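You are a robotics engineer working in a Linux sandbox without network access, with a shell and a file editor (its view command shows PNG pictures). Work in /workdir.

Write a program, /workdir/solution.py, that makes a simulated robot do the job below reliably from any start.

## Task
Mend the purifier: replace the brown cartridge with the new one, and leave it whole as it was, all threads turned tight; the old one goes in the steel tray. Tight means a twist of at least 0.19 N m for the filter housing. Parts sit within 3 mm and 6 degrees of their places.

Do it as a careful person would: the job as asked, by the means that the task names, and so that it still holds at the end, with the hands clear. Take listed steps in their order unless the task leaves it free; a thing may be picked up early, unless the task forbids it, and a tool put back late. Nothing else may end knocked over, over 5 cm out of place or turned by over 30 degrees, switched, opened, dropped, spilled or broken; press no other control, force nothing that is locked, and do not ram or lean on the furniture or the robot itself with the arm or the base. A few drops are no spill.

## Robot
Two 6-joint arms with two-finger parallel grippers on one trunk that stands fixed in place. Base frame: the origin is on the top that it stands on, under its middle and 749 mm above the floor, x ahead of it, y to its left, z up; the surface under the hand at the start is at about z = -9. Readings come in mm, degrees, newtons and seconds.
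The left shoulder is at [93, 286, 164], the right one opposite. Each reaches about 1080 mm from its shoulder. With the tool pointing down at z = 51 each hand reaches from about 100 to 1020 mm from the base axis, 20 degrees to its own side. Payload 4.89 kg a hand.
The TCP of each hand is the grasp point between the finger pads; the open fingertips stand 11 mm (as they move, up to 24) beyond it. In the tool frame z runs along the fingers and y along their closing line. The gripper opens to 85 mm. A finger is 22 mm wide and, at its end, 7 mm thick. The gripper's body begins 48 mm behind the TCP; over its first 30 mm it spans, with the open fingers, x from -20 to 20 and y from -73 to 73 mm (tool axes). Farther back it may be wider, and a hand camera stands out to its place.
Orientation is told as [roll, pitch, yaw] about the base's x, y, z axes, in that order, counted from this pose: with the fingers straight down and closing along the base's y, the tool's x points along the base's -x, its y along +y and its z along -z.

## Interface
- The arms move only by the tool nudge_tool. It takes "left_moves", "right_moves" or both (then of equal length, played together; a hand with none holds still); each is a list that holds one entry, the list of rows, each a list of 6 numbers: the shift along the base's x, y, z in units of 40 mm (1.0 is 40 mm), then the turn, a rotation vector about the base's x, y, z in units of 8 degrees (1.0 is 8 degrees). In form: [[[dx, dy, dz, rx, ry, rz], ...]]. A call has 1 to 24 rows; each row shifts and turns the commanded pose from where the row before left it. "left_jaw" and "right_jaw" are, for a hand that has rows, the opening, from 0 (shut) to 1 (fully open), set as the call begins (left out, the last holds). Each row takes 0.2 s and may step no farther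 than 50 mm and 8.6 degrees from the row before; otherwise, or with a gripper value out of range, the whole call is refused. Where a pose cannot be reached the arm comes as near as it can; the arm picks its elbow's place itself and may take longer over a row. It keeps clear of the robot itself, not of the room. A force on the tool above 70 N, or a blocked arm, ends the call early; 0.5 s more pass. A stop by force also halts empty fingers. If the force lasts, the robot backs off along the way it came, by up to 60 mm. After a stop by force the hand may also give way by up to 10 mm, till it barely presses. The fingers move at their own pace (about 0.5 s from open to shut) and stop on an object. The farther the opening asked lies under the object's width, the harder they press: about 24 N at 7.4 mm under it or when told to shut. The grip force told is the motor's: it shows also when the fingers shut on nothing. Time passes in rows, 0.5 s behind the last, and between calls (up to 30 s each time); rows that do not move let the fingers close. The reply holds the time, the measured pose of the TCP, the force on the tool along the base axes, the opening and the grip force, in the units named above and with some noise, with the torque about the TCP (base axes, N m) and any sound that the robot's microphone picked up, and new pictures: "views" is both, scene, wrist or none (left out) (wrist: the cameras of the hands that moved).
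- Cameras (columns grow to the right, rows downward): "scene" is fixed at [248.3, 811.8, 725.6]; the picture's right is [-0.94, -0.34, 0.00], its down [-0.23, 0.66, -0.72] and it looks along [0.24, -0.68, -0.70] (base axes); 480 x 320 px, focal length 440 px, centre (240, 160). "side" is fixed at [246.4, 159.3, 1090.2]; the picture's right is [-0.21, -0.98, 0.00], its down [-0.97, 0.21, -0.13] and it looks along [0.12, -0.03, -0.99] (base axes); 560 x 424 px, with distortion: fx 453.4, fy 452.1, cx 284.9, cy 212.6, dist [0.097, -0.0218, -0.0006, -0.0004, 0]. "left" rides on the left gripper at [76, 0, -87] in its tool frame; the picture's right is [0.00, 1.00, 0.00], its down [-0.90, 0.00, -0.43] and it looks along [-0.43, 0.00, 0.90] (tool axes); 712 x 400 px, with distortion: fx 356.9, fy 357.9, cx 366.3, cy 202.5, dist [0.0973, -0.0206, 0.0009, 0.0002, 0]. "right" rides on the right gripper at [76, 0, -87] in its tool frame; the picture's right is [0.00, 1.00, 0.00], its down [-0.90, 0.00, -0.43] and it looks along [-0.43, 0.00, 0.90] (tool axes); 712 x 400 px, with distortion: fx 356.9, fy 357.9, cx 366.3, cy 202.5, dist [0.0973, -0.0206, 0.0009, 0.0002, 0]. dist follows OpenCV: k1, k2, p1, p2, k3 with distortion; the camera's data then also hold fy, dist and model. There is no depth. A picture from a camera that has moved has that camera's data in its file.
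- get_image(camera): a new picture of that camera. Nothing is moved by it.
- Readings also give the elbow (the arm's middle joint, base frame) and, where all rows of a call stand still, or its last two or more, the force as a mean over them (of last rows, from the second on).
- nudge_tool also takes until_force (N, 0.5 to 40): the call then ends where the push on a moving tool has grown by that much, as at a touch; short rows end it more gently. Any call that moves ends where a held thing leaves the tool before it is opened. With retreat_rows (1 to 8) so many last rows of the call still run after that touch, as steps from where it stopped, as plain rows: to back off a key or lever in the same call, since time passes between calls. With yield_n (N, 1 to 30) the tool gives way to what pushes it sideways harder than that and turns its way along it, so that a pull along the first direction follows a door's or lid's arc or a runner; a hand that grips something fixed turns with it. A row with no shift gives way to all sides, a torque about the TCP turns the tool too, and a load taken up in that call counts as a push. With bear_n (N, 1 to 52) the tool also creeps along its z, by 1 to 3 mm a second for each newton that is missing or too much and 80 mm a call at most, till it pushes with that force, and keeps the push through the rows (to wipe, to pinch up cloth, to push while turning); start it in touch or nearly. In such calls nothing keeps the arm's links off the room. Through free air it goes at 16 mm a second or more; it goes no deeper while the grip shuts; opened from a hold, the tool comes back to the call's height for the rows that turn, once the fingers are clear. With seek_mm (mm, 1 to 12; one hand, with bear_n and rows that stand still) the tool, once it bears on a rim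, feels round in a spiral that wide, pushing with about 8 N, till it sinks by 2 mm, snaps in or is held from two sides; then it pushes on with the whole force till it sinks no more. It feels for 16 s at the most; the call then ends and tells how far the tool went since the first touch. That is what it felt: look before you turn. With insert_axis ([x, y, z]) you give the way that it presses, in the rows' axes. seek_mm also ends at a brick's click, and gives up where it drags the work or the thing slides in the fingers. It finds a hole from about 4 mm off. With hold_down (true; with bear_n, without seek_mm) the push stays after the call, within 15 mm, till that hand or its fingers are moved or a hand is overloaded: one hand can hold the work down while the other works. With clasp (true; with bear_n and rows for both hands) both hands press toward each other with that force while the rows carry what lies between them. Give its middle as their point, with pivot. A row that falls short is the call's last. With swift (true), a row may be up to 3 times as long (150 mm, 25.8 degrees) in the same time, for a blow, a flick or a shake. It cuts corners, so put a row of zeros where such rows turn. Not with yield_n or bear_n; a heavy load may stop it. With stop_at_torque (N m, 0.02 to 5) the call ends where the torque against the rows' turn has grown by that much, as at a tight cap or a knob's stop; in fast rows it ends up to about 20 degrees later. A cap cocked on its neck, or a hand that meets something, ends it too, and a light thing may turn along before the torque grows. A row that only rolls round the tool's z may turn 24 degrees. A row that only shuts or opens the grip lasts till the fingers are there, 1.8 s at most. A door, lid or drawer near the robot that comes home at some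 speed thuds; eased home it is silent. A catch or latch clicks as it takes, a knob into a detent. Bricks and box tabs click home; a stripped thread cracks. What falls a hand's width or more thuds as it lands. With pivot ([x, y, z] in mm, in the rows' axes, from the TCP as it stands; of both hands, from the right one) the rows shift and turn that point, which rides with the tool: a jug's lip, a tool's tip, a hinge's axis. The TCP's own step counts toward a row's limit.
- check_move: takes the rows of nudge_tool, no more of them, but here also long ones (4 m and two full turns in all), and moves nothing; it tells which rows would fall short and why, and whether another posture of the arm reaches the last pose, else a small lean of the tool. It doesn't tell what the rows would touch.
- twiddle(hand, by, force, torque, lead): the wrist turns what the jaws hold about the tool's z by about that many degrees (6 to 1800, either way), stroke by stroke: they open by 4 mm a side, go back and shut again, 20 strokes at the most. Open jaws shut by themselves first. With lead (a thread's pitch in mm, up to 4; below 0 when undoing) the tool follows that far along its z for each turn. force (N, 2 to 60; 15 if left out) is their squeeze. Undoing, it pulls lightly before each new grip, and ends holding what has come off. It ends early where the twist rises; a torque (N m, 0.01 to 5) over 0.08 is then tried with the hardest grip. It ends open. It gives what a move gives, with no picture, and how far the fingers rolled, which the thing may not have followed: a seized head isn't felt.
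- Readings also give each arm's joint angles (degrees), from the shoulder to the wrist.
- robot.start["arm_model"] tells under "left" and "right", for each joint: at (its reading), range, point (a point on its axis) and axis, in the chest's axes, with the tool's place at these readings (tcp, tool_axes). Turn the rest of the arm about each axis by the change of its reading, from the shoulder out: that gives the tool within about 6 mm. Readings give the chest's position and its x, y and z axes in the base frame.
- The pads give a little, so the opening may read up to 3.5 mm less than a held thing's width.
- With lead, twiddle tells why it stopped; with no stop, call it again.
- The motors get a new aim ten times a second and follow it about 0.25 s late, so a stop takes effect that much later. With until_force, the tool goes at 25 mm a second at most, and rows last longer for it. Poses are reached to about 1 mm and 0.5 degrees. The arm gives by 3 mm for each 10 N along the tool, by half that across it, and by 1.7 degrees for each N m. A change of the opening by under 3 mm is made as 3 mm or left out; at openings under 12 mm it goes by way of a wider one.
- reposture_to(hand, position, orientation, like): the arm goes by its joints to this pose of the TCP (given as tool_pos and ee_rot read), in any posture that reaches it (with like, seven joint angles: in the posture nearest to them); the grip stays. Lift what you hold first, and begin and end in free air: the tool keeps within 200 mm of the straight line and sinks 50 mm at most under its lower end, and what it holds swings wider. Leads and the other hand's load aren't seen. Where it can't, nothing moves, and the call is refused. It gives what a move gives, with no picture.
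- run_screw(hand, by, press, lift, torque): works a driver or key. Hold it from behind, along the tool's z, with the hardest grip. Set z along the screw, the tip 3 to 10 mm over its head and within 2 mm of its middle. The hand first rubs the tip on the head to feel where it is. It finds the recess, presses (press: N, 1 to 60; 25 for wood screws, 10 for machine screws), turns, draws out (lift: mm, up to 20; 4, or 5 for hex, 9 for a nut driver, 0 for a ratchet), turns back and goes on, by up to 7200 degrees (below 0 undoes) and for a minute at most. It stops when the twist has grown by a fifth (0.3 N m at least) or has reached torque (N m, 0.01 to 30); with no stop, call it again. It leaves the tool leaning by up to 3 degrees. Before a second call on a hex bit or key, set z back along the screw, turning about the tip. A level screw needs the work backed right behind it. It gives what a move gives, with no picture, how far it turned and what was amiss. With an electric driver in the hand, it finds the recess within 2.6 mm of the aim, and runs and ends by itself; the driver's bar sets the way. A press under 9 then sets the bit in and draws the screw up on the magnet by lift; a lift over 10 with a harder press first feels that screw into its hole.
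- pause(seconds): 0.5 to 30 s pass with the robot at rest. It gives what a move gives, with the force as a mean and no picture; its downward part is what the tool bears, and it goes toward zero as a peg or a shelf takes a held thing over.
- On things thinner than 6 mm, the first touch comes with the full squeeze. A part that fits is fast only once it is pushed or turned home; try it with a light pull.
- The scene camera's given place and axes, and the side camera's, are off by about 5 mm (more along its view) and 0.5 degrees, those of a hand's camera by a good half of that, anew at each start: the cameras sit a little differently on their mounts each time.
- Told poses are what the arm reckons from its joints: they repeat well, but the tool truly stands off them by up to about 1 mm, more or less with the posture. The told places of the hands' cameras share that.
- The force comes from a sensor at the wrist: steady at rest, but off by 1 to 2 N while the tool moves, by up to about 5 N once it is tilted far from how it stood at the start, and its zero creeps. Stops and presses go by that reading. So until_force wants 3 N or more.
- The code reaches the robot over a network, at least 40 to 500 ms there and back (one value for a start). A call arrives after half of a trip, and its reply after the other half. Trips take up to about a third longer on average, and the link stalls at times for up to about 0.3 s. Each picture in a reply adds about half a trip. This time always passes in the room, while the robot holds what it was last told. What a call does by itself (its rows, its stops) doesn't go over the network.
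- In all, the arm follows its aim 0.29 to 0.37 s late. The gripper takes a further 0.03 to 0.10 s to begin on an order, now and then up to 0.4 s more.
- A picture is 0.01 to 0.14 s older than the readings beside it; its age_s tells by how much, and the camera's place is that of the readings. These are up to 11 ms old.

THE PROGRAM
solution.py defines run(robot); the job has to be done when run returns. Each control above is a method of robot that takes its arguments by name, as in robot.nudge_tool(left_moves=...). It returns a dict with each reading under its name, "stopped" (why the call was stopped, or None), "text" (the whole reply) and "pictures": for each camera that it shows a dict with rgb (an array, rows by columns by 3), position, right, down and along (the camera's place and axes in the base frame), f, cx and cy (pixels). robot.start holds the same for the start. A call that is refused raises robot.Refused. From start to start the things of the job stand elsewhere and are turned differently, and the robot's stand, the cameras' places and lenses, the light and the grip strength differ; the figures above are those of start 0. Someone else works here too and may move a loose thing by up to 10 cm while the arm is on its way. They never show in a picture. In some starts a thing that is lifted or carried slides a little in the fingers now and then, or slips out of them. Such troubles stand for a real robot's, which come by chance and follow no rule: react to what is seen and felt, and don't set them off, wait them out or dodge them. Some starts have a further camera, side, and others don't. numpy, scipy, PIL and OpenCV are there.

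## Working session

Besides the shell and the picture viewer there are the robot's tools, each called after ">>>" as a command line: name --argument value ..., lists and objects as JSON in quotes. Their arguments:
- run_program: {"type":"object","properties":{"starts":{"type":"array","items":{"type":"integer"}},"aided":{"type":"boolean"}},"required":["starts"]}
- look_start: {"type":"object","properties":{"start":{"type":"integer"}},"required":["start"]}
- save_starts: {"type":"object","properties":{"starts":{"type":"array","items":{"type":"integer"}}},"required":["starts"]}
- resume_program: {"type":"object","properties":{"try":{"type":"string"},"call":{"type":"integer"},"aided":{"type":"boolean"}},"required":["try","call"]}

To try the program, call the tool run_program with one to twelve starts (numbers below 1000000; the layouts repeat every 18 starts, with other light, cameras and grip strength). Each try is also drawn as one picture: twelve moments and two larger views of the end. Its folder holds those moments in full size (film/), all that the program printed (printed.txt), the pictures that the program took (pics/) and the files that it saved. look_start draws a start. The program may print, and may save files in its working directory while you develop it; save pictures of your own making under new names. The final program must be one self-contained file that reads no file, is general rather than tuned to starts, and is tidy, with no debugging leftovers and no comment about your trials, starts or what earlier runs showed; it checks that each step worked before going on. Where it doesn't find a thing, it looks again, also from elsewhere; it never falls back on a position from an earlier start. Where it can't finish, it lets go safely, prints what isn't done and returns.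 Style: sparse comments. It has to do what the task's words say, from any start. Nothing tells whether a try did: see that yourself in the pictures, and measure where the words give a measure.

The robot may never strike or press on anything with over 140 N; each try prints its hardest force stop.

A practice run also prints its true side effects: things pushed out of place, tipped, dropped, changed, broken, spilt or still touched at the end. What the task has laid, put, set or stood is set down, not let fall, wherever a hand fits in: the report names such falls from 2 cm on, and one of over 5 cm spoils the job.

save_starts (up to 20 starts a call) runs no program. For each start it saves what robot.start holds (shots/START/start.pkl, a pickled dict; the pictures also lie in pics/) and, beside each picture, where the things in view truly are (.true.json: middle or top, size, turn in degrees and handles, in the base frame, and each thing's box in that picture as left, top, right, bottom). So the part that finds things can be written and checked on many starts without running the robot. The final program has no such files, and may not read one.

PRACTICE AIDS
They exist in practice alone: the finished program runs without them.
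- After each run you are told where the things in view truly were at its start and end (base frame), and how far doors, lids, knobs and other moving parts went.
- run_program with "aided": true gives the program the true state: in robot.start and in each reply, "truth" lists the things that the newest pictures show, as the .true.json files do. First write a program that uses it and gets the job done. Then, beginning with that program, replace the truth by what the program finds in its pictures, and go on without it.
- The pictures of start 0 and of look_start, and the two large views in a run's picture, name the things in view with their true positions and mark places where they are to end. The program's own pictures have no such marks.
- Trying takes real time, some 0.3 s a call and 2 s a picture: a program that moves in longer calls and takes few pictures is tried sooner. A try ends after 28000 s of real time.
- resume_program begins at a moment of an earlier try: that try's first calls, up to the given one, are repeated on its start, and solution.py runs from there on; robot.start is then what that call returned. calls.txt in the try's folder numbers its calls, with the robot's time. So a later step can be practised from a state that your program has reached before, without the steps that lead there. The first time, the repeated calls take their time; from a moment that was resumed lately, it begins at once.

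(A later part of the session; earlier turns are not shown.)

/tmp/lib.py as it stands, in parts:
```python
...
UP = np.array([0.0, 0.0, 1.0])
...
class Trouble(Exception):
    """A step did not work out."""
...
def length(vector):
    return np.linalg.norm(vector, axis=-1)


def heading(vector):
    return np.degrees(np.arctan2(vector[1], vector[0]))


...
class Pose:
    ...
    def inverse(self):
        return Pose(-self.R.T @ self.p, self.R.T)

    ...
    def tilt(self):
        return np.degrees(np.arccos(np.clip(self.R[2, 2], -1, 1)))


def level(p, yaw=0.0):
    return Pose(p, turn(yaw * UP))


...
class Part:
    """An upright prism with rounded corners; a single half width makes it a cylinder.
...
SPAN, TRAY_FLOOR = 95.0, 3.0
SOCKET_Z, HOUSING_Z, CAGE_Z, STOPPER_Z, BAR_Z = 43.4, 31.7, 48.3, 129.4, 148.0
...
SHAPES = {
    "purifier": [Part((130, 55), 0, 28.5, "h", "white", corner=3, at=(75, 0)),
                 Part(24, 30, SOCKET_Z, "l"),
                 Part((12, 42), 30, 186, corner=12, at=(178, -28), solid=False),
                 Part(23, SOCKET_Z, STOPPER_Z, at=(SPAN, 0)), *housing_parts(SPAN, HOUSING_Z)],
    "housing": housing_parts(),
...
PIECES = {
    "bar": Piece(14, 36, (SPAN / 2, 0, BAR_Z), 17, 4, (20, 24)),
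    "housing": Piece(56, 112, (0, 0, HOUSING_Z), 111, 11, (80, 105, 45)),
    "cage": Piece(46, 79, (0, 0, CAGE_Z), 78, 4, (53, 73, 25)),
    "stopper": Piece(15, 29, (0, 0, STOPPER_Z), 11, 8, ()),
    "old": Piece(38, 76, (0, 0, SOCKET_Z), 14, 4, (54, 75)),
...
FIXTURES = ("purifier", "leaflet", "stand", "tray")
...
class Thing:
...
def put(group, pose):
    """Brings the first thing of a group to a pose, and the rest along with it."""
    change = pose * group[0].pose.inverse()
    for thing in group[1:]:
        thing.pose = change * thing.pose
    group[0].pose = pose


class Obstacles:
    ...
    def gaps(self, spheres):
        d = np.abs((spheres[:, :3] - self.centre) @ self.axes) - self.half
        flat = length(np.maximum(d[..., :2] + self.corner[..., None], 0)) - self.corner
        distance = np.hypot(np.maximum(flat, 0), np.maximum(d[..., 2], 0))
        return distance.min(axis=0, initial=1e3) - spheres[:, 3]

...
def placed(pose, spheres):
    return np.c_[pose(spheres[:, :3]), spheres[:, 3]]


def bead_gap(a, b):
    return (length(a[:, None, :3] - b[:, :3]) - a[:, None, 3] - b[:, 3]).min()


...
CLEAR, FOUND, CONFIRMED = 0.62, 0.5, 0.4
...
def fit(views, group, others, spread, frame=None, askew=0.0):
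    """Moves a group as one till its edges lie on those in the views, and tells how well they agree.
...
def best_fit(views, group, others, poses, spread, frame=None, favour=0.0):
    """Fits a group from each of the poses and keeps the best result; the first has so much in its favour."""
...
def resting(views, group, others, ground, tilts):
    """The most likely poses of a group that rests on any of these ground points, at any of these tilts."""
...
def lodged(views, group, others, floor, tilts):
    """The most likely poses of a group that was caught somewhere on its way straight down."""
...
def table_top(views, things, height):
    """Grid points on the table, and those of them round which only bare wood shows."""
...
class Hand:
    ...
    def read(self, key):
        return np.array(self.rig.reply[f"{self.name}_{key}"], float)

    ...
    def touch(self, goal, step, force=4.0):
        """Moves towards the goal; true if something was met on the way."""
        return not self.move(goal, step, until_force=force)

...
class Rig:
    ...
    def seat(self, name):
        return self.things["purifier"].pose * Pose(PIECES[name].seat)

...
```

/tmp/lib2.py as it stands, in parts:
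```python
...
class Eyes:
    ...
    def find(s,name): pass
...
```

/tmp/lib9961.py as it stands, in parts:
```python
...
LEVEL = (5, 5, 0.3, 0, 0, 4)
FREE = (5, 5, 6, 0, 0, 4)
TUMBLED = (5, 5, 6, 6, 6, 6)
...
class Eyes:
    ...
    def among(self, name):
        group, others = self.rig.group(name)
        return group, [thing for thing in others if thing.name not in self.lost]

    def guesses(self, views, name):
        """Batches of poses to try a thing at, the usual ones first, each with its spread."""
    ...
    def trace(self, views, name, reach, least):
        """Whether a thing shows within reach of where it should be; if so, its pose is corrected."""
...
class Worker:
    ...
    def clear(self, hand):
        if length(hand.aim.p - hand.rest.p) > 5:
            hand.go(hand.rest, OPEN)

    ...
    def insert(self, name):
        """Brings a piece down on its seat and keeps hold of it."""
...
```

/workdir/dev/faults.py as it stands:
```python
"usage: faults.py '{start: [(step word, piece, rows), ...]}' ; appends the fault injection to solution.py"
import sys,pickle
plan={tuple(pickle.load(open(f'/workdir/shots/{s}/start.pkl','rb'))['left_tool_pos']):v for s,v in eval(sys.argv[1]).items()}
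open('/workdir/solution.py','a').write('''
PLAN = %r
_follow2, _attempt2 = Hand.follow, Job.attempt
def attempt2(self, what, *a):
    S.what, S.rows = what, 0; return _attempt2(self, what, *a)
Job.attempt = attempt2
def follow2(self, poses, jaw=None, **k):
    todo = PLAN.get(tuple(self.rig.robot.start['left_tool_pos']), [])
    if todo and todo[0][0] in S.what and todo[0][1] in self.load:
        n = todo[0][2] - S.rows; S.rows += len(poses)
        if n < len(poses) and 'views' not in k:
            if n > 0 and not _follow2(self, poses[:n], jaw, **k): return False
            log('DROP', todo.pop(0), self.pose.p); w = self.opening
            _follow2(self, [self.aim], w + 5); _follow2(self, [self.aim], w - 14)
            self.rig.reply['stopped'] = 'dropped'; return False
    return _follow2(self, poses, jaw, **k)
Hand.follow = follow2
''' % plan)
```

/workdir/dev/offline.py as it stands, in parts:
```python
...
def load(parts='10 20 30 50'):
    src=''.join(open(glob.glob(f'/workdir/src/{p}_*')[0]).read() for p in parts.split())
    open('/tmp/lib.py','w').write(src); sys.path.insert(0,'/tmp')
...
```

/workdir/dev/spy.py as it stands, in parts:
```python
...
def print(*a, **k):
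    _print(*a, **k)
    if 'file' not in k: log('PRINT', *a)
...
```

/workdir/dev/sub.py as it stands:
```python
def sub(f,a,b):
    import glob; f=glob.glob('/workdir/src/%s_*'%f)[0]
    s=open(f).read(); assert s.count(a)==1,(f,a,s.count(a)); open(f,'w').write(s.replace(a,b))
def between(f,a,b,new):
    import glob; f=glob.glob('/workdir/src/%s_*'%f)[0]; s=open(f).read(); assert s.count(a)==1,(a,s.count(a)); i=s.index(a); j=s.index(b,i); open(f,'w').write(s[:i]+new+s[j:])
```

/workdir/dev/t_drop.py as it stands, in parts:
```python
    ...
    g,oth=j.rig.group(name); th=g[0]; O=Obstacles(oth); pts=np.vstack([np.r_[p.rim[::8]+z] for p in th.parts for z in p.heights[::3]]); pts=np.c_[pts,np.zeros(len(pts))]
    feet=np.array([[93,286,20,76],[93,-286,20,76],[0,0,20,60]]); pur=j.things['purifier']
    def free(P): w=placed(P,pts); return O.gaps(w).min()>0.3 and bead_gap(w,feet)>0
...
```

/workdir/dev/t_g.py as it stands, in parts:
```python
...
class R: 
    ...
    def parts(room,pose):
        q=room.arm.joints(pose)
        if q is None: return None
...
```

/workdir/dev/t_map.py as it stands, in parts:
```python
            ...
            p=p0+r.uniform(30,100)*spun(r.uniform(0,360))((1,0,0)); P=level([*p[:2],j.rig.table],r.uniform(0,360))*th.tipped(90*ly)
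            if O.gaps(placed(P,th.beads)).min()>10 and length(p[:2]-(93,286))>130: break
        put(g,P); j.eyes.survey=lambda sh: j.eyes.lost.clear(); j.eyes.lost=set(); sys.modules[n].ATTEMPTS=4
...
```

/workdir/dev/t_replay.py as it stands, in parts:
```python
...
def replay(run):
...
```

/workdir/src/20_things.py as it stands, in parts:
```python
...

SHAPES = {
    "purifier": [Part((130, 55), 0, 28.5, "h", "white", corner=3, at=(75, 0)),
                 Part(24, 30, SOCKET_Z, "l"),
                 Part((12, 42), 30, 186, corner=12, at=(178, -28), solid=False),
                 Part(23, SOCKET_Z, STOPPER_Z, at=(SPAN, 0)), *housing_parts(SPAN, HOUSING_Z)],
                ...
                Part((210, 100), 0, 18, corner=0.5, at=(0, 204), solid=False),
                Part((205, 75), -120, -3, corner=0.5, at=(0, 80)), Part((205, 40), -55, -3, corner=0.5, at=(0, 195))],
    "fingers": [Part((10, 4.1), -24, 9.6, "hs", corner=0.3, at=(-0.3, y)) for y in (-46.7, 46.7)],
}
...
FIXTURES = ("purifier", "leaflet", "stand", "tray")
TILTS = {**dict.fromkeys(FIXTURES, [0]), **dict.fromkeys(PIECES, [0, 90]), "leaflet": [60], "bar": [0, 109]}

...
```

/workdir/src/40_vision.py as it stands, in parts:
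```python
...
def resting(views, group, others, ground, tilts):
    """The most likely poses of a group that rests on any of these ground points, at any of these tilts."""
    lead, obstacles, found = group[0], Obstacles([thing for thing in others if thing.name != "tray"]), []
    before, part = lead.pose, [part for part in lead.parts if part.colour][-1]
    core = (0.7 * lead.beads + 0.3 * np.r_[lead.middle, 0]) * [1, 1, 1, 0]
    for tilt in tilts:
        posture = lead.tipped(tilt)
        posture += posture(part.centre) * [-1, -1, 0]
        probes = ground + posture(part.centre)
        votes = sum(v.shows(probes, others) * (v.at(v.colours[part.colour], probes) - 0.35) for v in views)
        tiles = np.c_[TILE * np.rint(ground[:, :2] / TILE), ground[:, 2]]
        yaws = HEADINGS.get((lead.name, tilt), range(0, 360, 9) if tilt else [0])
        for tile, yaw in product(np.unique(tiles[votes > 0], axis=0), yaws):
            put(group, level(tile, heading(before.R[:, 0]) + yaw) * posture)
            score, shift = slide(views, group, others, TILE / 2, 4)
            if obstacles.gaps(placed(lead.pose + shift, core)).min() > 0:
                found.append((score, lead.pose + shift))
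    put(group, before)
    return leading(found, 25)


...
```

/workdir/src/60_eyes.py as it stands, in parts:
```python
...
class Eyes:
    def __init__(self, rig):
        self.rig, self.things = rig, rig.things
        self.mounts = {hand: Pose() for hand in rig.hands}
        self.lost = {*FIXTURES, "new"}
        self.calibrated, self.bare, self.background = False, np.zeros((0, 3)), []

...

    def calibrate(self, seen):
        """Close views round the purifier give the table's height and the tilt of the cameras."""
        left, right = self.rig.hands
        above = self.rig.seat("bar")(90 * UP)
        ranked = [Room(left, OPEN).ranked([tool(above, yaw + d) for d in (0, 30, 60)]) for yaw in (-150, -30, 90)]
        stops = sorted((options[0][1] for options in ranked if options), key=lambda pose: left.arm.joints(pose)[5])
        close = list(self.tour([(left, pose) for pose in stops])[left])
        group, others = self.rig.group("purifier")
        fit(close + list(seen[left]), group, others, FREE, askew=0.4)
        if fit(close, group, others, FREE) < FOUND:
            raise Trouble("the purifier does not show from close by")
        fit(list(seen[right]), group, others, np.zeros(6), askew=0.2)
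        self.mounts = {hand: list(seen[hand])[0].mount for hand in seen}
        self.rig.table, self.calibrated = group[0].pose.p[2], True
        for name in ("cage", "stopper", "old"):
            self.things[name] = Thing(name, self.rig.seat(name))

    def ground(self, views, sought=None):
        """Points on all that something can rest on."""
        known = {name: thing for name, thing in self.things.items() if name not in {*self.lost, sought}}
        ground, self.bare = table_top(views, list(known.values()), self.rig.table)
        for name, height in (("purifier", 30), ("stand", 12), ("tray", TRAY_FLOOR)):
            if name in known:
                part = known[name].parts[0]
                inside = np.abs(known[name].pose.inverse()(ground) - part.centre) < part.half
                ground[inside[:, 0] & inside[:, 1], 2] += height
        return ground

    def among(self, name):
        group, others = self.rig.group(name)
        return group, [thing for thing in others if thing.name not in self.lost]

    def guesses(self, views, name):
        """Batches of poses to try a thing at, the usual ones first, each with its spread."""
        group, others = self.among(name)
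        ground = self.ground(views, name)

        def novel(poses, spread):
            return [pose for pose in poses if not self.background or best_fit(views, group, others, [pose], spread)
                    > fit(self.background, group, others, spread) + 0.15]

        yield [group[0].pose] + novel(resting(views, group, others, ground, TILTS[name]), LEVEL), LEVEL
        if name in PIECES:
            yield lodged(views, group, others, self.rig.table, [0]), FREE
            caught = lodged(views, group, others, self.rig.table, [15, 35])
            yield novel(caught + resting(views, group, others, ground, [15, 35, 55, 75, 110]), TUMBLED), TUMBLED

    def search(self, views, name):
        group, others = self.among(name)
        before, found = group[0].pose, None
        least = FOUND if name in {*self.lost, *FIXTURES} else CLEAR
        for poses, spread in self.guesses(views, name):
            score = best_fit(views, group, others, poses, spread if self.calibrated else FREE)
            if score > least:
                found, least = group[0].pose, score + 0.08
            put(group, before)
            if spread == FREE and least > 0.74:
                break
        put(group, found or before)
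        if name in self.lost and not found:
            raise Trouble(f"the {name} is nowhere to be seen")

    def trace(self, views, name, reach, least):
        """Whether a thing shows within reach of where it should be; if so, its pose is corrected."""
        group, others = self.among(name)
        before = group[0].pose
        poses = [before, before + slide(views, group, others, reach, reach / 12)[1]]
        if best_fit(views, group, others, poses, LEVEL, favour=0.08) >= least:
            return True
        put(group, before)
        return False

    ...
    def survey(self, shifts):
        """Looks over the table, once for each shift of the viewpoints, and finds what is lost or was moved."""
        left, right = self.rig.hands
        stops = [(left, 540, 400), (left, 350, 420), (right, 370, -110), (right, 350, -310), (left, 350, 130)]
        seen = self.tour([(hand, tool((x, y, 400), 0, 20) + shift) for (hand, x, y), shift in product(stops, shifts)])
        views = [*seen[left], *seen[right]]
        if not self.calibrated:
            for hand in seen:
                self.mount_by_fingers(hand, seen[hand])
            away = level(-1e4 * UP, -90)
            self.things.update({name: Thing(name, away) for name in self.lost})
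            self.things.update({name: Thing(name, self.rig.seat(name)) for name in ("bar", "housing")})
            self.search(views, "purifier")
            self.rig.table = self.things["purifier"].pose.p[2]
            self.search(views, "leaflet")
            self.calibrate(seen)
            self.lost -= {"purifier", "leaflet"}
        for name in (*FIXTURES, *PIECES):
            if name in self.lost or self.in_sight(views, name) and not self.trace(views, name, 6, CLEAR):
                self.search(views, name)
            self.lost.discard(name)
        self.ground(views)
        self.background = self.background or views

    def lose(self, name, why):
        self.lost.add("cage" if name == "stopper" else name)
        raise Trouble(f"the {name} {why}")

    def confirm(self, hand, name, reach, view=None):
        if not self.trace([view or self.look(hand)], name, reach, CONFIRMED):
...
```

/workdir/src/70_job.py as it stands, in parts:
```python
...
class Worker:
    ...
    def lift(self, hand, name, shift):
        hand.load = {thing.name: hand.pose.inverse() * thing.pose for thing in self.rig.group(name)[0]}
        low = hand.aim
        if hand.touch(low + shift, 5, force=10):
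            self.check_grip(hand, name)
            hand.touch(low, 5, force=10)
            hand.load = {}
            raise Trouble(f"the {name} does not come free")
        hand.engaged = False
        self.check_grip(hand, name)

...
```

```bash
cd /workdir/dev && python3 - <<'E'
from sub import *
sub(20,'''    "fingers": [''','''    "arm plate": [Part(100, 0, 9, corner=0.5)],
    "fingers": [''')
sub(20,'''TILTS = {''','''FLOORS = {"purifier": 30, "stand": 12, "tray": TRAY_FLOOR, "arm plate": 9}
TILTS = {''')
sub(60,'''            self.things[name] = Thing(name, self.rig.seat(name))

''','''            self.things[name] = Thing(name, self.rig.seat(name))
        for hand in self.rig.hands:
            x, y, _ = hand.arm.root * hand.arm.mirror
            self.things[hand.name + " arm plate"] = Thing("arm plate", Pose((x, y, self.rig.table)))

''')
between(60,'    def ground(self','    def among(','''    def ground(self, views, sought=None):
        """Points on all that the thing sought can rest on."""
        known = [thing for thing in self.things.values() if thing.name not in {*self.lost, sought}]
        ground, self.bare = table_top(views, known, self.rig.table)
        for thing in known if sought in PIECES else ():
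            inside = np.abs(thing.pose.inverse()(ground) - thing.parts[0].centre) < thing.parts[0].half
            ground[inside[:, 0] & inside[:, 1], 2] += FLOORS.get(thing.name, 0)
        return ground

''')
between(60,'    def guesses(self','    def trace(','''    def guesses(self, views, name):
        """Batches of poses to try a thing at, the usual ones first, each with its spread."""
        group, others = self.among(name)
        ground = self.ground(views, name)
        yield [group[0].pose] + resting(views, group, others, ground, TILTS[name]), LEVEL
        if name in PIECES:
            yield lodged(views, group, others, self.rig.table, [0]), FREE
            caught = lodged(views, group, others, self.rig.table, [15, 35])
            yield caught + resting(views, group, others, ground, [15, 35, 55, 75, 110]), TUMBLED

    def search(self, views, name):
        """Finds a thing anew. Once it has been handled, what showed before the work began cannot be it."""
        group, others = self.among(name)
        before, found = group[0].pose, None
        least = FOUND if name in {*self.lost, *FIXTURES} else CLEAR
        for poses, spread in self.guesses(views, name):
            best = least
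            for guess in poses:
                score, pose = best_fit(views, group, others, [guess], spread if self.calibrated else FREE), group[0].pose
                merit = score - 0.08 * sum(length(group[0].centre - miss) < 30 for miss in self.misses[name])
                unchanged = guess is before or spread == FREE or name not in self.handled
                if merit > best and (unchanged or score > fit(self.background, group, others, spread) + 0.15):
                    found, best, least = pose, merit, merit + 0.08
            put(group, before)
            if spread == FREE and found and (least > 0.74 or name not in self.handled and not self.misses[name]):
                break
        put(group, found or before)
        if name in self.lost and not found:
            raise Trouble(f"the {name} is nowhere to be seen")

''')
sub(60,'''        self.lost.add("cage" if name == "stopper" else name)
''','''        self.lost.add("cage" if name == "stopper" else name)
        if name not in self.handled:
            self.misses[name] = self.misses[name][-2:] + [self.things[name].centre]
''')
sub(60,'''        self.lost = {*FIXTURES, "new"}
''','''        self.lost, self.handled = {*FIXTURES, "new"}, {*PIECES} - {"new"}
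        self.misses = {name: [] for name in SHAPES}
''')
sub(70,'''        low = hand.aim
        if hand.touch(low + shift, 5, force=10):''','''        self.eyes.handled.add(name)
        low = hand.aim
        if hand.touch(low + shift, 5, force=10):''')
E
sed -i 's/\[93,286,20,76\],\[93,-286,20,76\]/[60,420,20,76],[60,-420,20,76]/' t_drop.py; sed -i 's/(93,286))>130/(60,420))>150/' t_map.py
cat > t_margin.py <<'E'
"true and best false scores of the first survey"
from t_replay import *
bf=LIB.best_fit; C=[]
def best(views,group,others,poses,spread,*a,**k):
    r=bf(views,group,others,poses,spread,*a,**k)
    if sys._getframe(1).f_code.co_name=='search': C.append((group[0].name,r,group[0].centre,group[0].pose.tilt()))
    return r
LIB.best_fit=best
for run_ in sys.argv[1:]:
    C.clear(); out=[]
    try: j=replay(run_)
    except Exception as e: print(run_,'EXC',repr(e)); continue
    for n in ('purifier','leaflet','stand','tray','new'):
        c=j.things[n].centre; a=max(s for m,s,p,t in C if m==n and length(p-c)<30); b,p=max([(s,p) for m,s,p,t in C if m==n and length(p-c)>40],key=first,default=(0,c))
        out.append('%s %.2f/%.2f'%(n[:3],a,b)+(' %d,%d'%tuple(c[:2]) if n in('stand','new') else '')+(' !(%d,%d)'%tuple(p[:2]) if a-b<.12 else ''))
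    print(run_[9:],int(run_[9:])%18,*out,sep=' | ',flush=True)
E
R=($(cd ../runs; ls -d 041_start10{08,09,10,11,12,13,14,16,17,18,25} 033_* 025_*)); (python3 t_margin.py ${R[@]:0:17} > /tmp/d0.txt 2>&1 &); (python3 t_margin.py ${R[@]:17} > /tmp/d1.txt 2>&1 &) ; sleep 5; cd ..; grep -c . runs/041_start1009/calls.txt; ls runs/041_start1009/pics | grep png | tail -32 | tr '\n' ' '
```

```text
379
292_left.png 295_left.png 300_left.png 302_left.png 304_right.png 306_right.png 308_left.png 313_left.png 316_left.png 321_left.png 325_left.png 329_left.png 334_left.png 338_left.png 342_left.png 346_left.png 350_left.png 354_left.png 358_left.png 363_left.png 367_left.png 371_left.png 375_left.png 379_left.png 383_left.png 387_left.png 395_left.png 401_left.png 404_left.png 407_left.png 414_left.png 419_left.png 
```

View /workdir/runs/041_start1009/film.png

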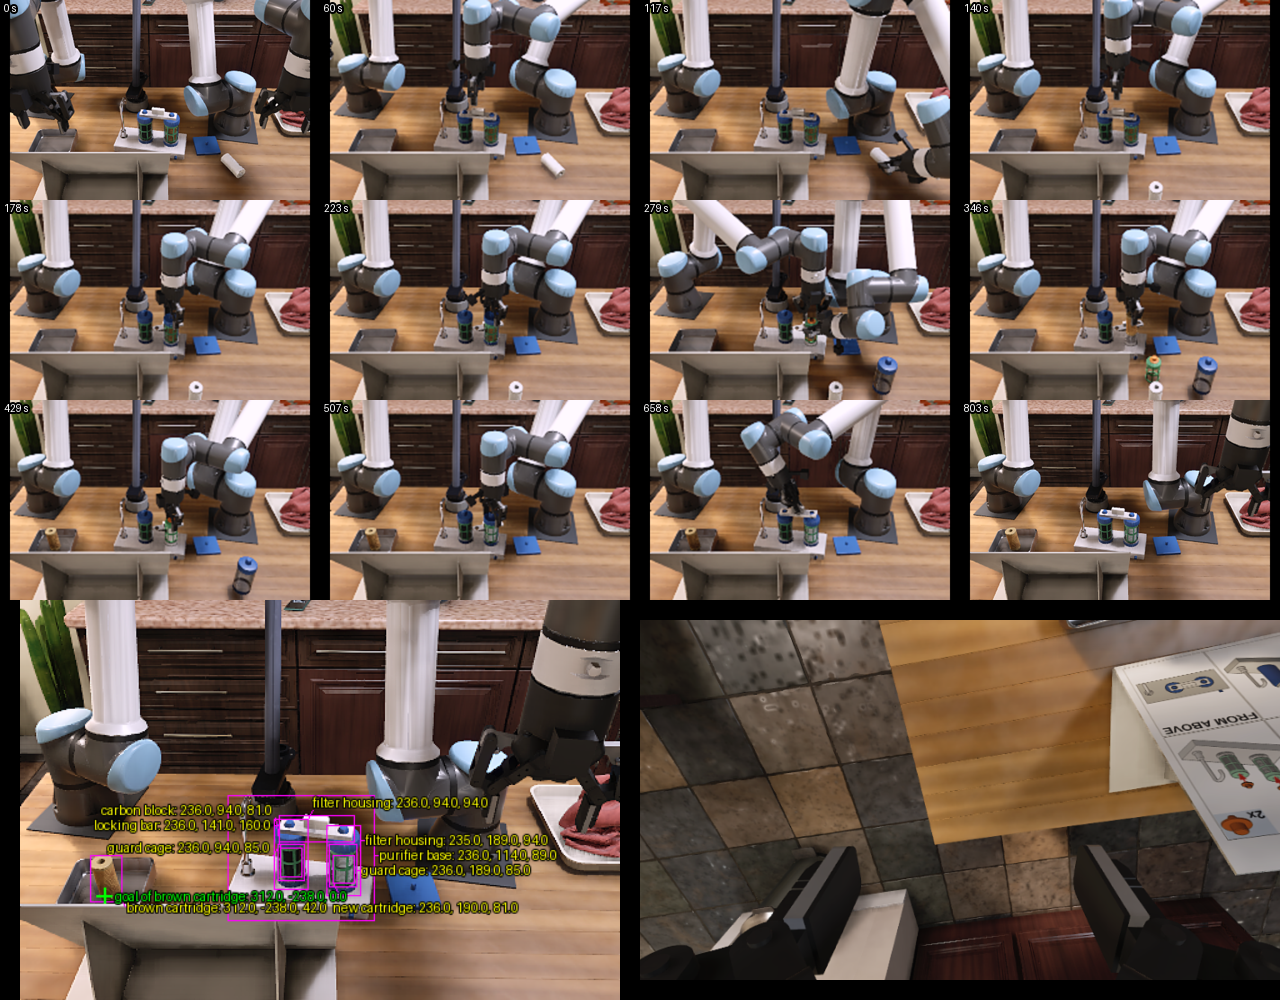

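```bash
cd /workdir && ls runs/041_start1010/pics | grep png | sed -n 18,34p | tr '\n' ' '; python3 - <<'E'
import cv2,glob,json,numpy as np
fs=sorted(glob.glob('runs/041_start1010/pics/*.png'))
side=[f for f in fs if not f.split('/')[-1].startswith('000') and abs(json.load(open(f[:-4]+'.json'))['along'][2])<.7]
for f in side: print(f,open(f[:-4]+'.json').read()[:170])
f=['runs/041_start1009/pics/%s_left.png'%k for k in ('316','321','329','371')]+side[:2]
im=[cv2.imread(x) for x in f]
while len(im)<6: im.append(im[0]*0)
cv2.imwrite('/tmp/m.png',np.vstack([np.hstack(im[i:i+2]) for i in (0,2,4)]))
E
```

```text
051_left.png 092_left.png 099_left.png 104_left.png 113_right.png 127_left.png 129_left.png 131_right.png 133_right.png 135_left.png 141_left.png 150_right.png 165_left.png 168_left.png 173_left.png 180_left.png 183_left.png runs/041_start1010/pics/104_left.png {"position": [340.0, 310.5, 129.3], "right": [0.7631, -0.6463, -0.0025], "down": [-0.1035, -0.1261, 0.9866], "along": [-0.638, -0.7526, -0.1631], "f": 356.9, "cx": 366.3,
runs/041_start1010/pics/141_left.png {"position": [340.2, 311.9, 128.7], "right": [0.7658, -0.643, -0.0017], "down": [-0.1068, -0.1298, 0.9857], "along": [-0.6341, -0.7548, -0.1681], "f": 356.9, "cx": 366.3,
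```

View /tmp/m.png

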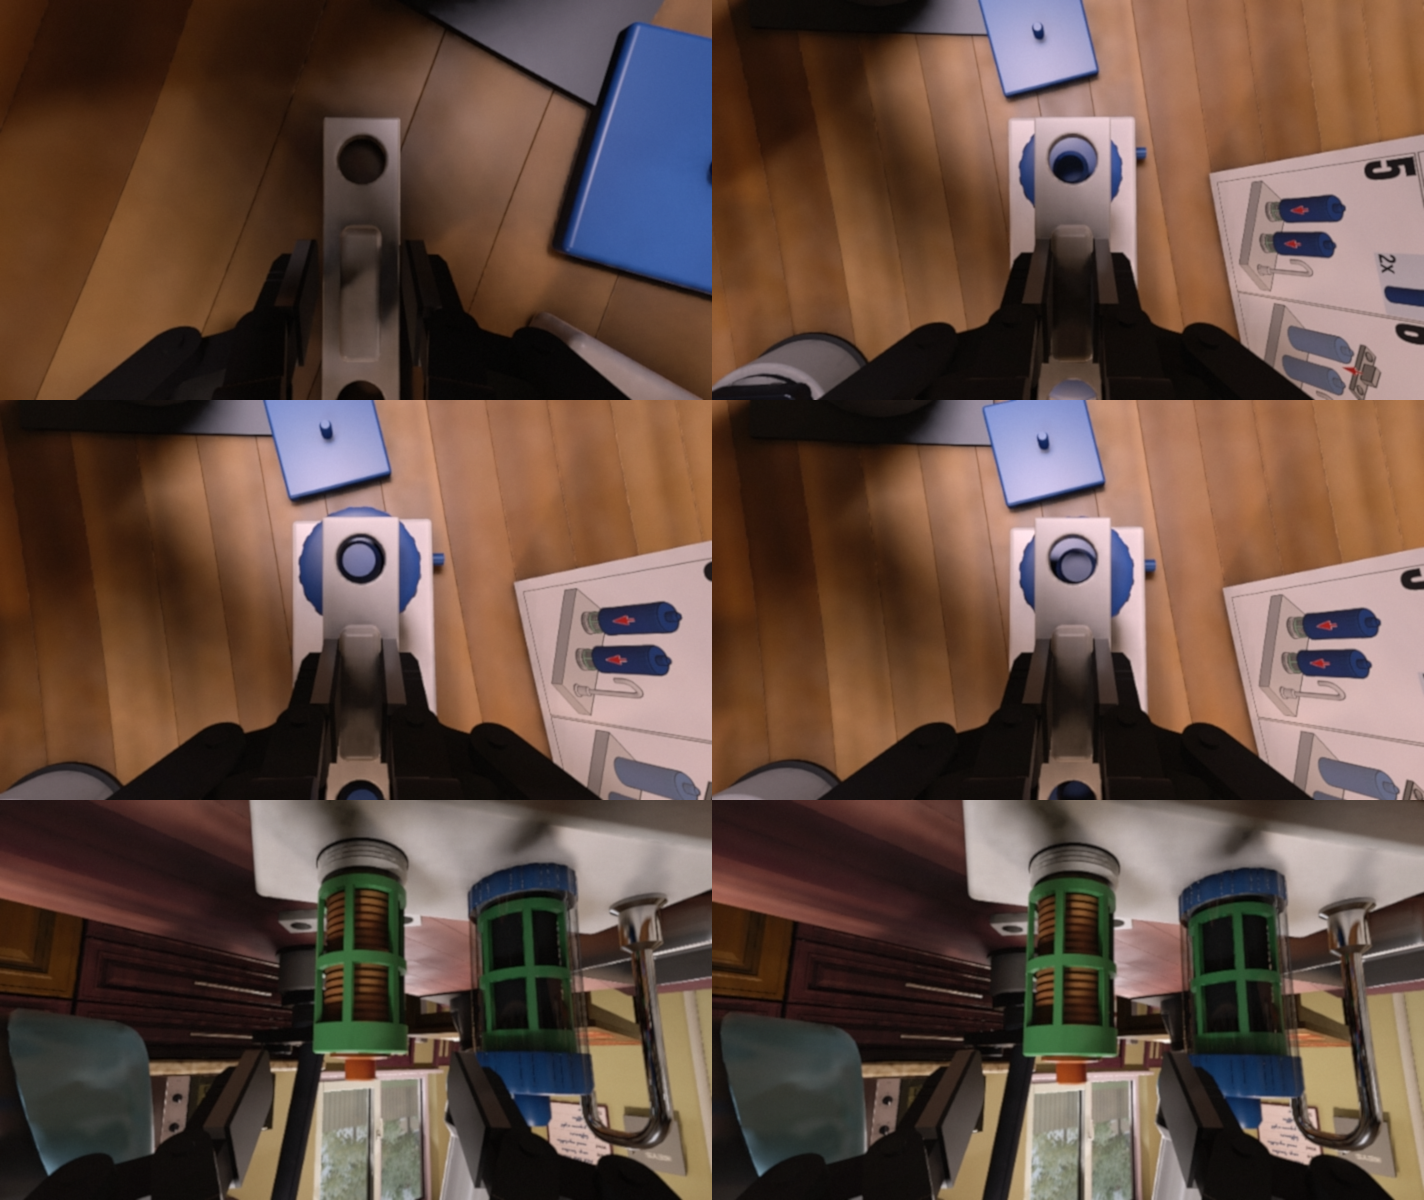

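```bash
sleep 500; cat /tmp/d0.txt /tmp/d1.txt
```

```text
133 | 7 | pur 0.88/0.83 !(237,103) | lea 0.90/0.72 | sta 0.84/0.18 210,364 | tra 0.84/0.01 | new 0.78/0.62 193,472
205 | 7 | pur 0.87/0.80 !(236,105) | lea 0.83/0.67 | sta 0.74/0.32 210,364 | tra 0.71/0.53 | new 0.91/0.64 225,406
259 | 7 | pur 0.71/0.67 !(236,103) | lea 0.71/0.58 | sta 0.85/0.31 210,364 | tra 0.82/0.55 | new 0.63/0.45 525,386
74 | 2 | pur 0.76/0.72 !(243,162) | lea 0.65/0.39 | sta 0.76/0.25 336,397 | tra 0.87/0.09 | new 0.94/0.55 371,389
75 | 3 | pur 0.78/0.73 !(293,237) | lea 0.65/0.61 !(598,139) | sta 0.83/0.23 285,476 | tra 0.81/0.06 | new 0.81/0.70 357,367 !(602,363)
76 | 4 | pur 0.85/0.78 !(347,58) | lea 0.82/0.67 | sta 0.91/0.28 357,292 | tra 0.87/0.03 | new 0.87/0.43 269,454
510 | 6 | pur 0.82/0.78 !(288,69) | lea 0.75/0.51 | sta 0.84/0.16 308,315 | tra 0.87/0.51 | new 0.83/0.69 197,248
512 | 8 | pur 0.84/0.79 !(392,180) | lea 0.89/0.61 | sta 0.88/0.36 449,347 | tra 0.73/0.03 | new 0.82/0.61 534,291
514 | 10 | pur 0.84/0.79 !(308,150) | lea 0.83/0.64 | sta 0.69/0.17 311,423 | tra 0.87/0.37 | new 0.93/0.48 354,390
516 | 12 | pur 0.89/0.83 !(275,167) | lea 0.87/0.65 | sta 0.79/0.26 360,329 | tra 0.85/0.08 | new 0.94/0.47 380,368
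518 | 14 | pur 0.76/0.71 !(353,95) | lea 0.79/0.58 | sta 0.92/0.22 348,392 | tra 0.91/0.38 | new 0.82/0.54 469,352
521 | 17 | pur 0.87/0.82 !(261,264) | lea 0.86/0.60 | sta 0.86/0.00 321,448 | tra 0.66/0.54 !(150,779) | new 0.74/0.55 216,530
```

```bash
cd /workdir && python3 - <<'E'
s=open('dev/faults.py').read()
body=s[s.index("_follow2, _attempt2"):s.rindex("'''")]
body=body.replace("todo = PLAN.get(tuple(self.rig.robot.start['left_tool_pos']), [])","todo = plan(self.rig.robot.start)")
open('dev/faults2.py','w').write('''"usage: faults2.py run ...; two random drops at each start but those of the runs named"
import sys,json
skip=[json.load(open(f'/workdir/runs/{r}/pics/000_scene.json'))['position'] for r in sys.argv[1:]]
open('/workdir/solution.py','a').write("""
KINDS = [('stand the new','new',10,22),('bar off','bar',6,14),('unscrew','housing',22,35),('cage off','cage',16,27),('brown','old',5,16),('new cartridge in','new',6,14),('cage back','cage',15,26),('tight','housing',20,33),('bar back','bar',7,15)]
def plan(start):
    if not hasattr(S, 'plan'):
        p = np.array(start['pictures']['scene']['position']); r = np.random.default_rng(np.abs(p * 10).astype(int))
        S.plan = [(k[0], k[1], int(r.integers(*k[2:]))) for k in (KINDS[i] for i in sorted(r.choice(9, 2, replace=False)))]
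        if any(length(p - q) < .3 for q in %r): S.plan = []
    return S.plan
'''+body+'''""" % skip)
''')
E
sleep 420; cat /tmp/d0.txt | tail -n +7;  cat /tmp/d1.txt | tail -n +7; grep -h "new" runs/025_start259/log.txt | head -3 | cut -c1-200; cat shots/259/pics/*.true.json | python3 -c "
import sys,re; s=sys.stdin.read(); i=s.find('new cartridge'); print(' '.join(s[i:i+400].split()))"
```

```text
78 | 6 | pur 0.70/0.65 !(292,70) | lea 0.72/0.52 | sta 0.83/0.19 310,315 | tra 0.79/0.06 | new 0.74/0.47 199,249
81 | 9 | pur 0.71/0.68 !(252,133) | lea 0.70/0.60 !(575,68) | sta 0.84/0.30 334,397 | tra 0.85/0.52 | new 0.80/0.70 259,297 !(586,352)
85 | 13 | pur 0.83/0.76 !(261,9) | lea 0.81/0.61 | sta 0.81/0.16 391,284 | tra 0.78/0.02 | new 0.92/0.55 383,255
87 | 15 | pur 0.82/0.76 !(348,52) | lea 0.87/0.57 | sta 0.73/0.01 440,258 | tra 0.78/0.40 | new 0.94/0.48 403,270
88 | 16 | pur 0.75/0.73 !(250,244) | lea 0.77/0.55 | sta 0.74/0.00 312,420 | tra 0.75/0.51 | new 0.90/0.50 356,434
1008 | 0 | pur 0.79/0.75 !(380,145) | lea 0.71/0.59 !(598,9) | sta 0.87/0.29 398,379 | tra 0.82/0.41 | new 0.89/0.53 382,400
1009 | 1 | pur 0.65/0.60 !(242,168) | lea 0.68/0.39 | sta 0.90/0.37 206,322 | tra 0.78/0.05 | new 0.79/0.57 299,414
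1010 | 2 | pur 0.69/0.64 !(243,161) | lea 0.69/0.40 | sta 0.78/0.22 337,398 | tra 0.76/0.01 | new 0.92/0.51 372,389
1011 | 3 | pur 0.87/0.82 !(292,238) | lea 0.81/0.71 !(609,82) | sta 0.87/0.22 286,476 | tra 0.80/0.09 | new 0.87/0.67 358,367
1012 | 4 | pur 0.79/0.74 !(346,60) | lea 0.71/0.57 | sta 0.89/0.27 357,293 | tra 0.78/0.02 | new 0.86/0.41 269,455
  63.1  search new 0.68 [140.7 490.5  20.1] tilt 90 err [-0.3  0.1  2.1]  12s
  63.1 STEP stand the new cartridge up
  99.9 PRINT Trying to stand the new cartridge up: the new lies where no hand can stand it up
new cartridge", "centre": [160.0, 454.0, 18.0], "size": [38.0, 38.0, 83.0], "yaw": -152.0, "tilt": 90, "foot_top_z": [-9.0, 45.0]}, {"name": "carbon block", "centre": [258.0, 33.0, 85.0], "size": [38.0, 38.0, 83.0], "yaw": -69.0, "tilt": 0, "foot_top_z": [43.0, 126.0]}, {"name": "guard cage", "centre": [224.0, 121.0, 89.0], "size": [46.0, 46.0, 81.0], "yaw": -69.0, "tilt": 0, "foot_top_z": [48.0,
```

```bash
cd /workdir/dev && tail -n +12 /tmp/d0.txt; tail -n +12 /tmp/d1.txt; cat > /tmp/t.py <<'E'
import sys; sys.path.insert(0,'/workdir/dev')
from t_replay import *
import inspect; print(inspect.getsource(draw)); print(inspect.getsource(show))
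bf=LIB.best_fit; C=[]
def best(views,group,others,poses,spread,*a,**k):
    r=bf(views,group,others,poses,spread,*a,**k)
    if sys._getframe(1).f_code.co_name=='search' and group[0].name=='new': C.append((r,group[0].centre,group[0].pose))
    return r
LIB.best_fit=best
for run_ in sys.argv[1:]:
    C.clear(); j=replay(run_); L=j.things['leaflet'].pose; F=level(L.p,heading(L.R[:,0]))
    for r,c,p in sorted(C,key=first)[::-1][:9]: print(run_,'%.2f'%r,c,round(p.tilt()),round(heading(p.R[:,2])),'leaf',F.inverse()(c))
    pickle.dump([v.rgb for v in j.seen[:2]],open('/tmp/%s.pkl'%run_,'wb'))
E
(python3 /tmp/t.py 025_start75 > /tmp/a.txt 2>&1 &); python3 /tmp/t.py 025_start259 | tail -9; sleep 20; tail -9 /tmp/a.txt; python3 -c "
import pickle,cv2,numpy as np
cv2.imwrite('/tmp/m.png',np.vstack([np.hstack(pickle.load(open('/tmp/025_start%d.pkl'%s,'rb'))) for s in (259,75)])[...,::-1])"
```

```text
89 | 17 | pur 0.79/0.75 !(262,263) | lea 0.77/0.60 | sta 0.94/0.03 320,447 | tra 0.79/0.34 | new 0.79/0.61 215,534
1013 | 5 | pur 0.84/0.78 !(258,136) | lea 0.82/0.67 | sta 0.78/0.14 387,352 | tra 0.81/0.53 | new 0.94/0.50 358,315
025_start259 0.63 [525.3 386.2  19.6] 90 -76 leaf [-168.4  173.1   14.6]
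025_start259 0.45 [257.9 -19.2  49.6] 90 -175 leaf [ 159.1 -185.6   44.6]
025_start259 0.44 [252.9  84.6  72.5] 0 -23 leaf [  57.2 -165.    67.5]
025_start259 0.44 [257.9 -19.1  49.6] 90 -176 leaf [ 158.9 -185.6   44.6]
025_start259 0.43 [165.4 449.   28.6] 90 -64 leaf [-317.5 -160.4   23.6]
025_start259 0.42 [ 202.4 -229.3   22.7] 90 -41 leaf [ 349.1 -291.    17.7]
025_start259 0.41 [ 338.4 -566.8   19.6] 90 -75 leaf [ 709.7 -241.9   14.6]
025_start259 0.41 [162.1 453.2  28.5] 90 -60 leaf [-322.4 -162.5   23.5]
025_start259 0.40 [162.2 453.3  28.5] 90 -61 leaf [-322.4 -162.4   23.5]
025_start75 0.81 [357.7 367.9   8.9] 90 -47 leaf [-220.   -75.    11.6]
025_start75 0.79 [357.7 367.9   8.9] 90 -48 leaf [-220.   -75.    11.6]
025_start75 0.79 [357.7 367.9   8.9] 90 -48 leaf [-220.   -75.    11.6]
025_start75 0.79 [357.7 367.9   8.9] 90 -47 leaf [-220.   -75.    11.6]
025_start75 0.78 [357.8 367.9   8.9] 90 -49 leaf [-220.1  -74.9   11.6]
025_start75 0.70 [602.6 363.8   8.9] 90 -80 leaf [-171.5  165.1   11.5]
025_start75 0.68 [604.1 364.1   8.9] 90 -78 leaf [-171.5  166.6   11.5]
025_start75 0.59 [ 145.4 -364.5   17.9] 90 -87 leaf [ 461.4 -417.2   20.5]
025_start75 0.55 [656.2 358.2   8.9] 90 -83 leaf [-156.2  216.8   11.5][ WARN:0@0.066] global loadsave.cpp:1063 imwrite_ Unsupported depth image for selected encoder is fallbacked to CV_8U.
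```

View /tmp/m.png

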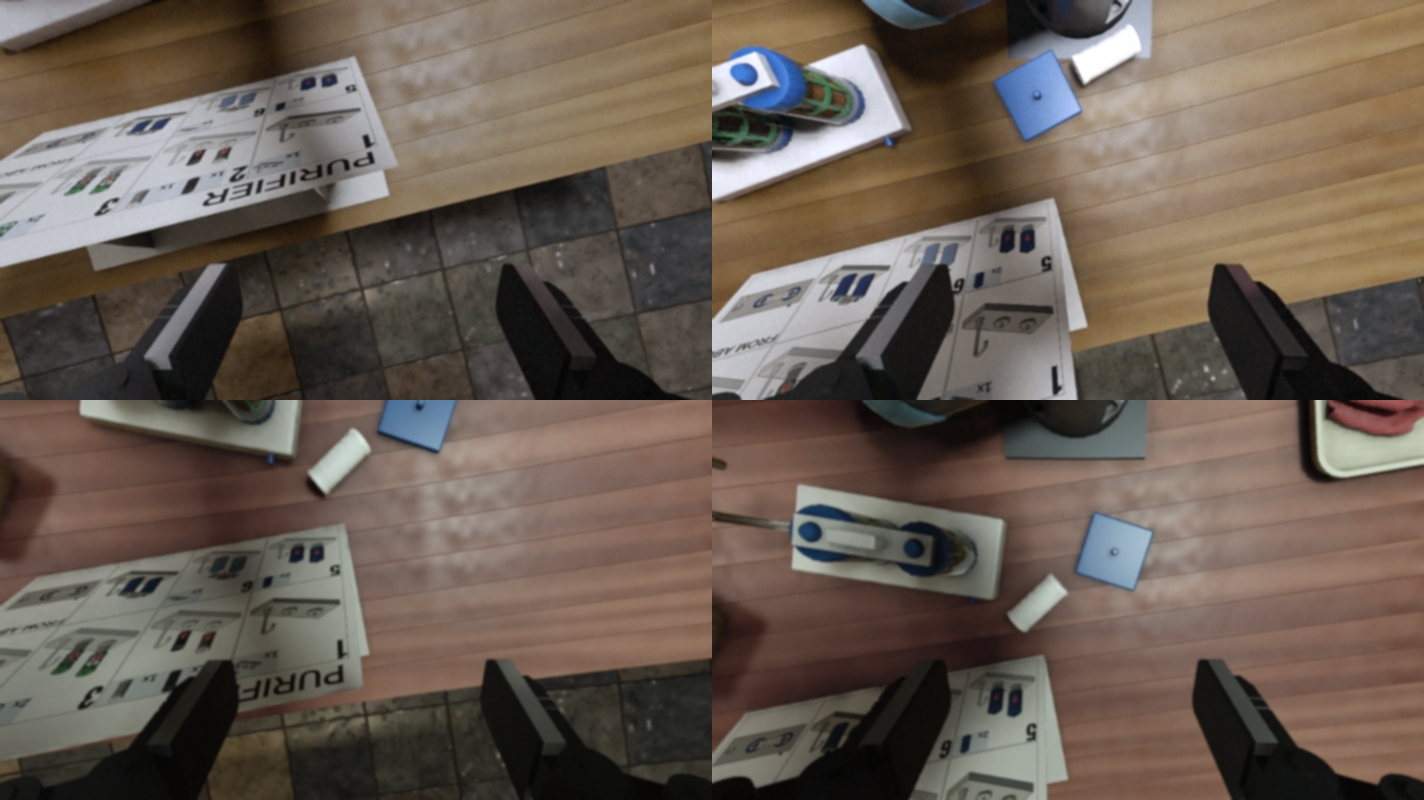

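```bash
cd /workdir/dev && pkill -f t_margin; python3 - <<'E'
from sub import *
sub(20,'''    "arm plate": [Part(100, 0, 9, corner=0.5)],
''','')
sub(20,', "arm plate": 9}','}')
sub(60,'''        for hand in self.rig.hands:
            x, y, _ = hand.arm.root * hand.arm.mirror
            self.things[hand.name + " arm plate"] = Thing("arm plate", Pose((x, y, self.rig.table)))
''','')
sub(20,'''corner=0.5, at=(0, 80)), Part((205, 40), -55, -3, corner=0.5, at=(0, 195))],''','''corner=0.5, at=(0, 80)), Part((205, 40), -55, -3, corner=0.5, at=(0, 195)),
                Part((195, 22), -175, -120, corner=0.5, at=(0, 98))],''')
sub(40,'''            if obstacles.gaps(placed(lead.pose + shift, core)).min() > 0:
''','''            inside = placed(lead.pose + shift, core)
            if min(obstacles.gaps(inside).min(), bead_gap(inside, views[0].robot)) > 0:
''')
sub(20,'''SHAPES = {
    "purifier": [Part((130, 55), 0, 28.5, "h", "white", corner=3, at=(75, 0)),
                 Part(24, 30, SOCKET_Z, "l"),
''','''PLINTH = Part((130, 55), 0, 28.5, "h", "white", corner=3, at=(75, 0))
SHAPES = {
    "plinth": [PLINTH],
    "purifier": [PLINTH, Part(24, 30, SOCKET_Z, "l"),
''')
sub(60,'''    def calibrate(self, seen):''','''    def orient(self, views):
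        """Its two housings look alike, so the plinth alone tells which way round the purifier stands."""
        group, _ = self.rig.group("purifier")
        ways = [group[0].pose, group[0].pose * level((SPAN, 0, 0), 180)]
        housings = [Thing("housing", pose + HOUSING_Z * UP) for pose in ways]
        put(group, max(ways, key=lambda pose: fit(views, [Thing("plinth", pose)], housings, LEVEL)))

    def calibrate(self, seen):''')
sub(60,'''            self.search(views, "purifier")
''','''            self.search(views, "purifier")
            self.orient(views)
''')
s=open('t_margin.py').read()
s=s.replace("LIB.best_fit=best","""LIB.best_fit=best; ft=LIB.fit; PL=[]
def fit2(v,g,*a,**k):
    r=ft(v,g,*a,**k)
    if g[0].name=='plinth': PL.append('%.2f'%r)
    return r
LIB.fit=fit2""").replace("C.clear(); out=[]","C.clear(); PL.clear(); out=[PL]").replace("('purifier','leaflet','stand'","('stand'")
open('t_margin.py','w').write(s)
E
grep -n "self.search(views, name)" -B2 -A3 ../src/60*; (python3 t_margin.py 025_start{259,75,81,88} > /tmp/d0.txt 2>&1 &); python3 t_margin.py 041_start10{18,09,25} 033_start510; sleep 15; cat /tmp/d0.txt
```

```text
153-        for name in (*FIXTURES, *PIECES):
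154-            if name in self.lost or self.in_sight(views, name) and not self.trace(views, name, 6, CLEAR):
155:                self.search(views, name)
156-            self.lost.discard(name)
157-        self.ground(views)
158-        self.background = self.background or views
1018 | 10 | ['0.73', '0.46'] | sta 0.58/0.15 311,424 | tra 0.72/0.09 | new 0.90/0.42 354,391
1009 | 1 | ['0.68', '0.37'] | sta 0.90/0.37 206,322 | tra 0.78/0.05 | new 0.79/0.57 299,414
1025 | 17 | ['0.84', '0.56'] | sta 0.91/0.00 321,447 | tra 0.72/0.44 | new 0.68/0.45 216,535
510 | 6 | ['0.75', '0.46'] | sta 0.84/0.16 308,315 | tra 0.87/0.51 | new 0.83/0.69 197,248
259 | 7 | ['0.70', '0.45'] | sta 0.85/0.31 210,364 | tra 0.82/0.55 | new 0.69/0.53 160,454
75 | 3 | ['0.73', '0.48'] | sta 0.83/0.23 285,476 | tra 0.81/0.06 | new 0.81/0.43 357,367
81 | 9 | ['0.71', '0.50'] | sta 0.84/0.30 334,397 | tra 0.85/0.52 | new 0.80/0.48 259,297
88 | 16 | ['0.64', '0.42'] | sta 0.74/0.00 312,420 | tra 0.75/0.51 | new 0.90/0.50 356,434
```

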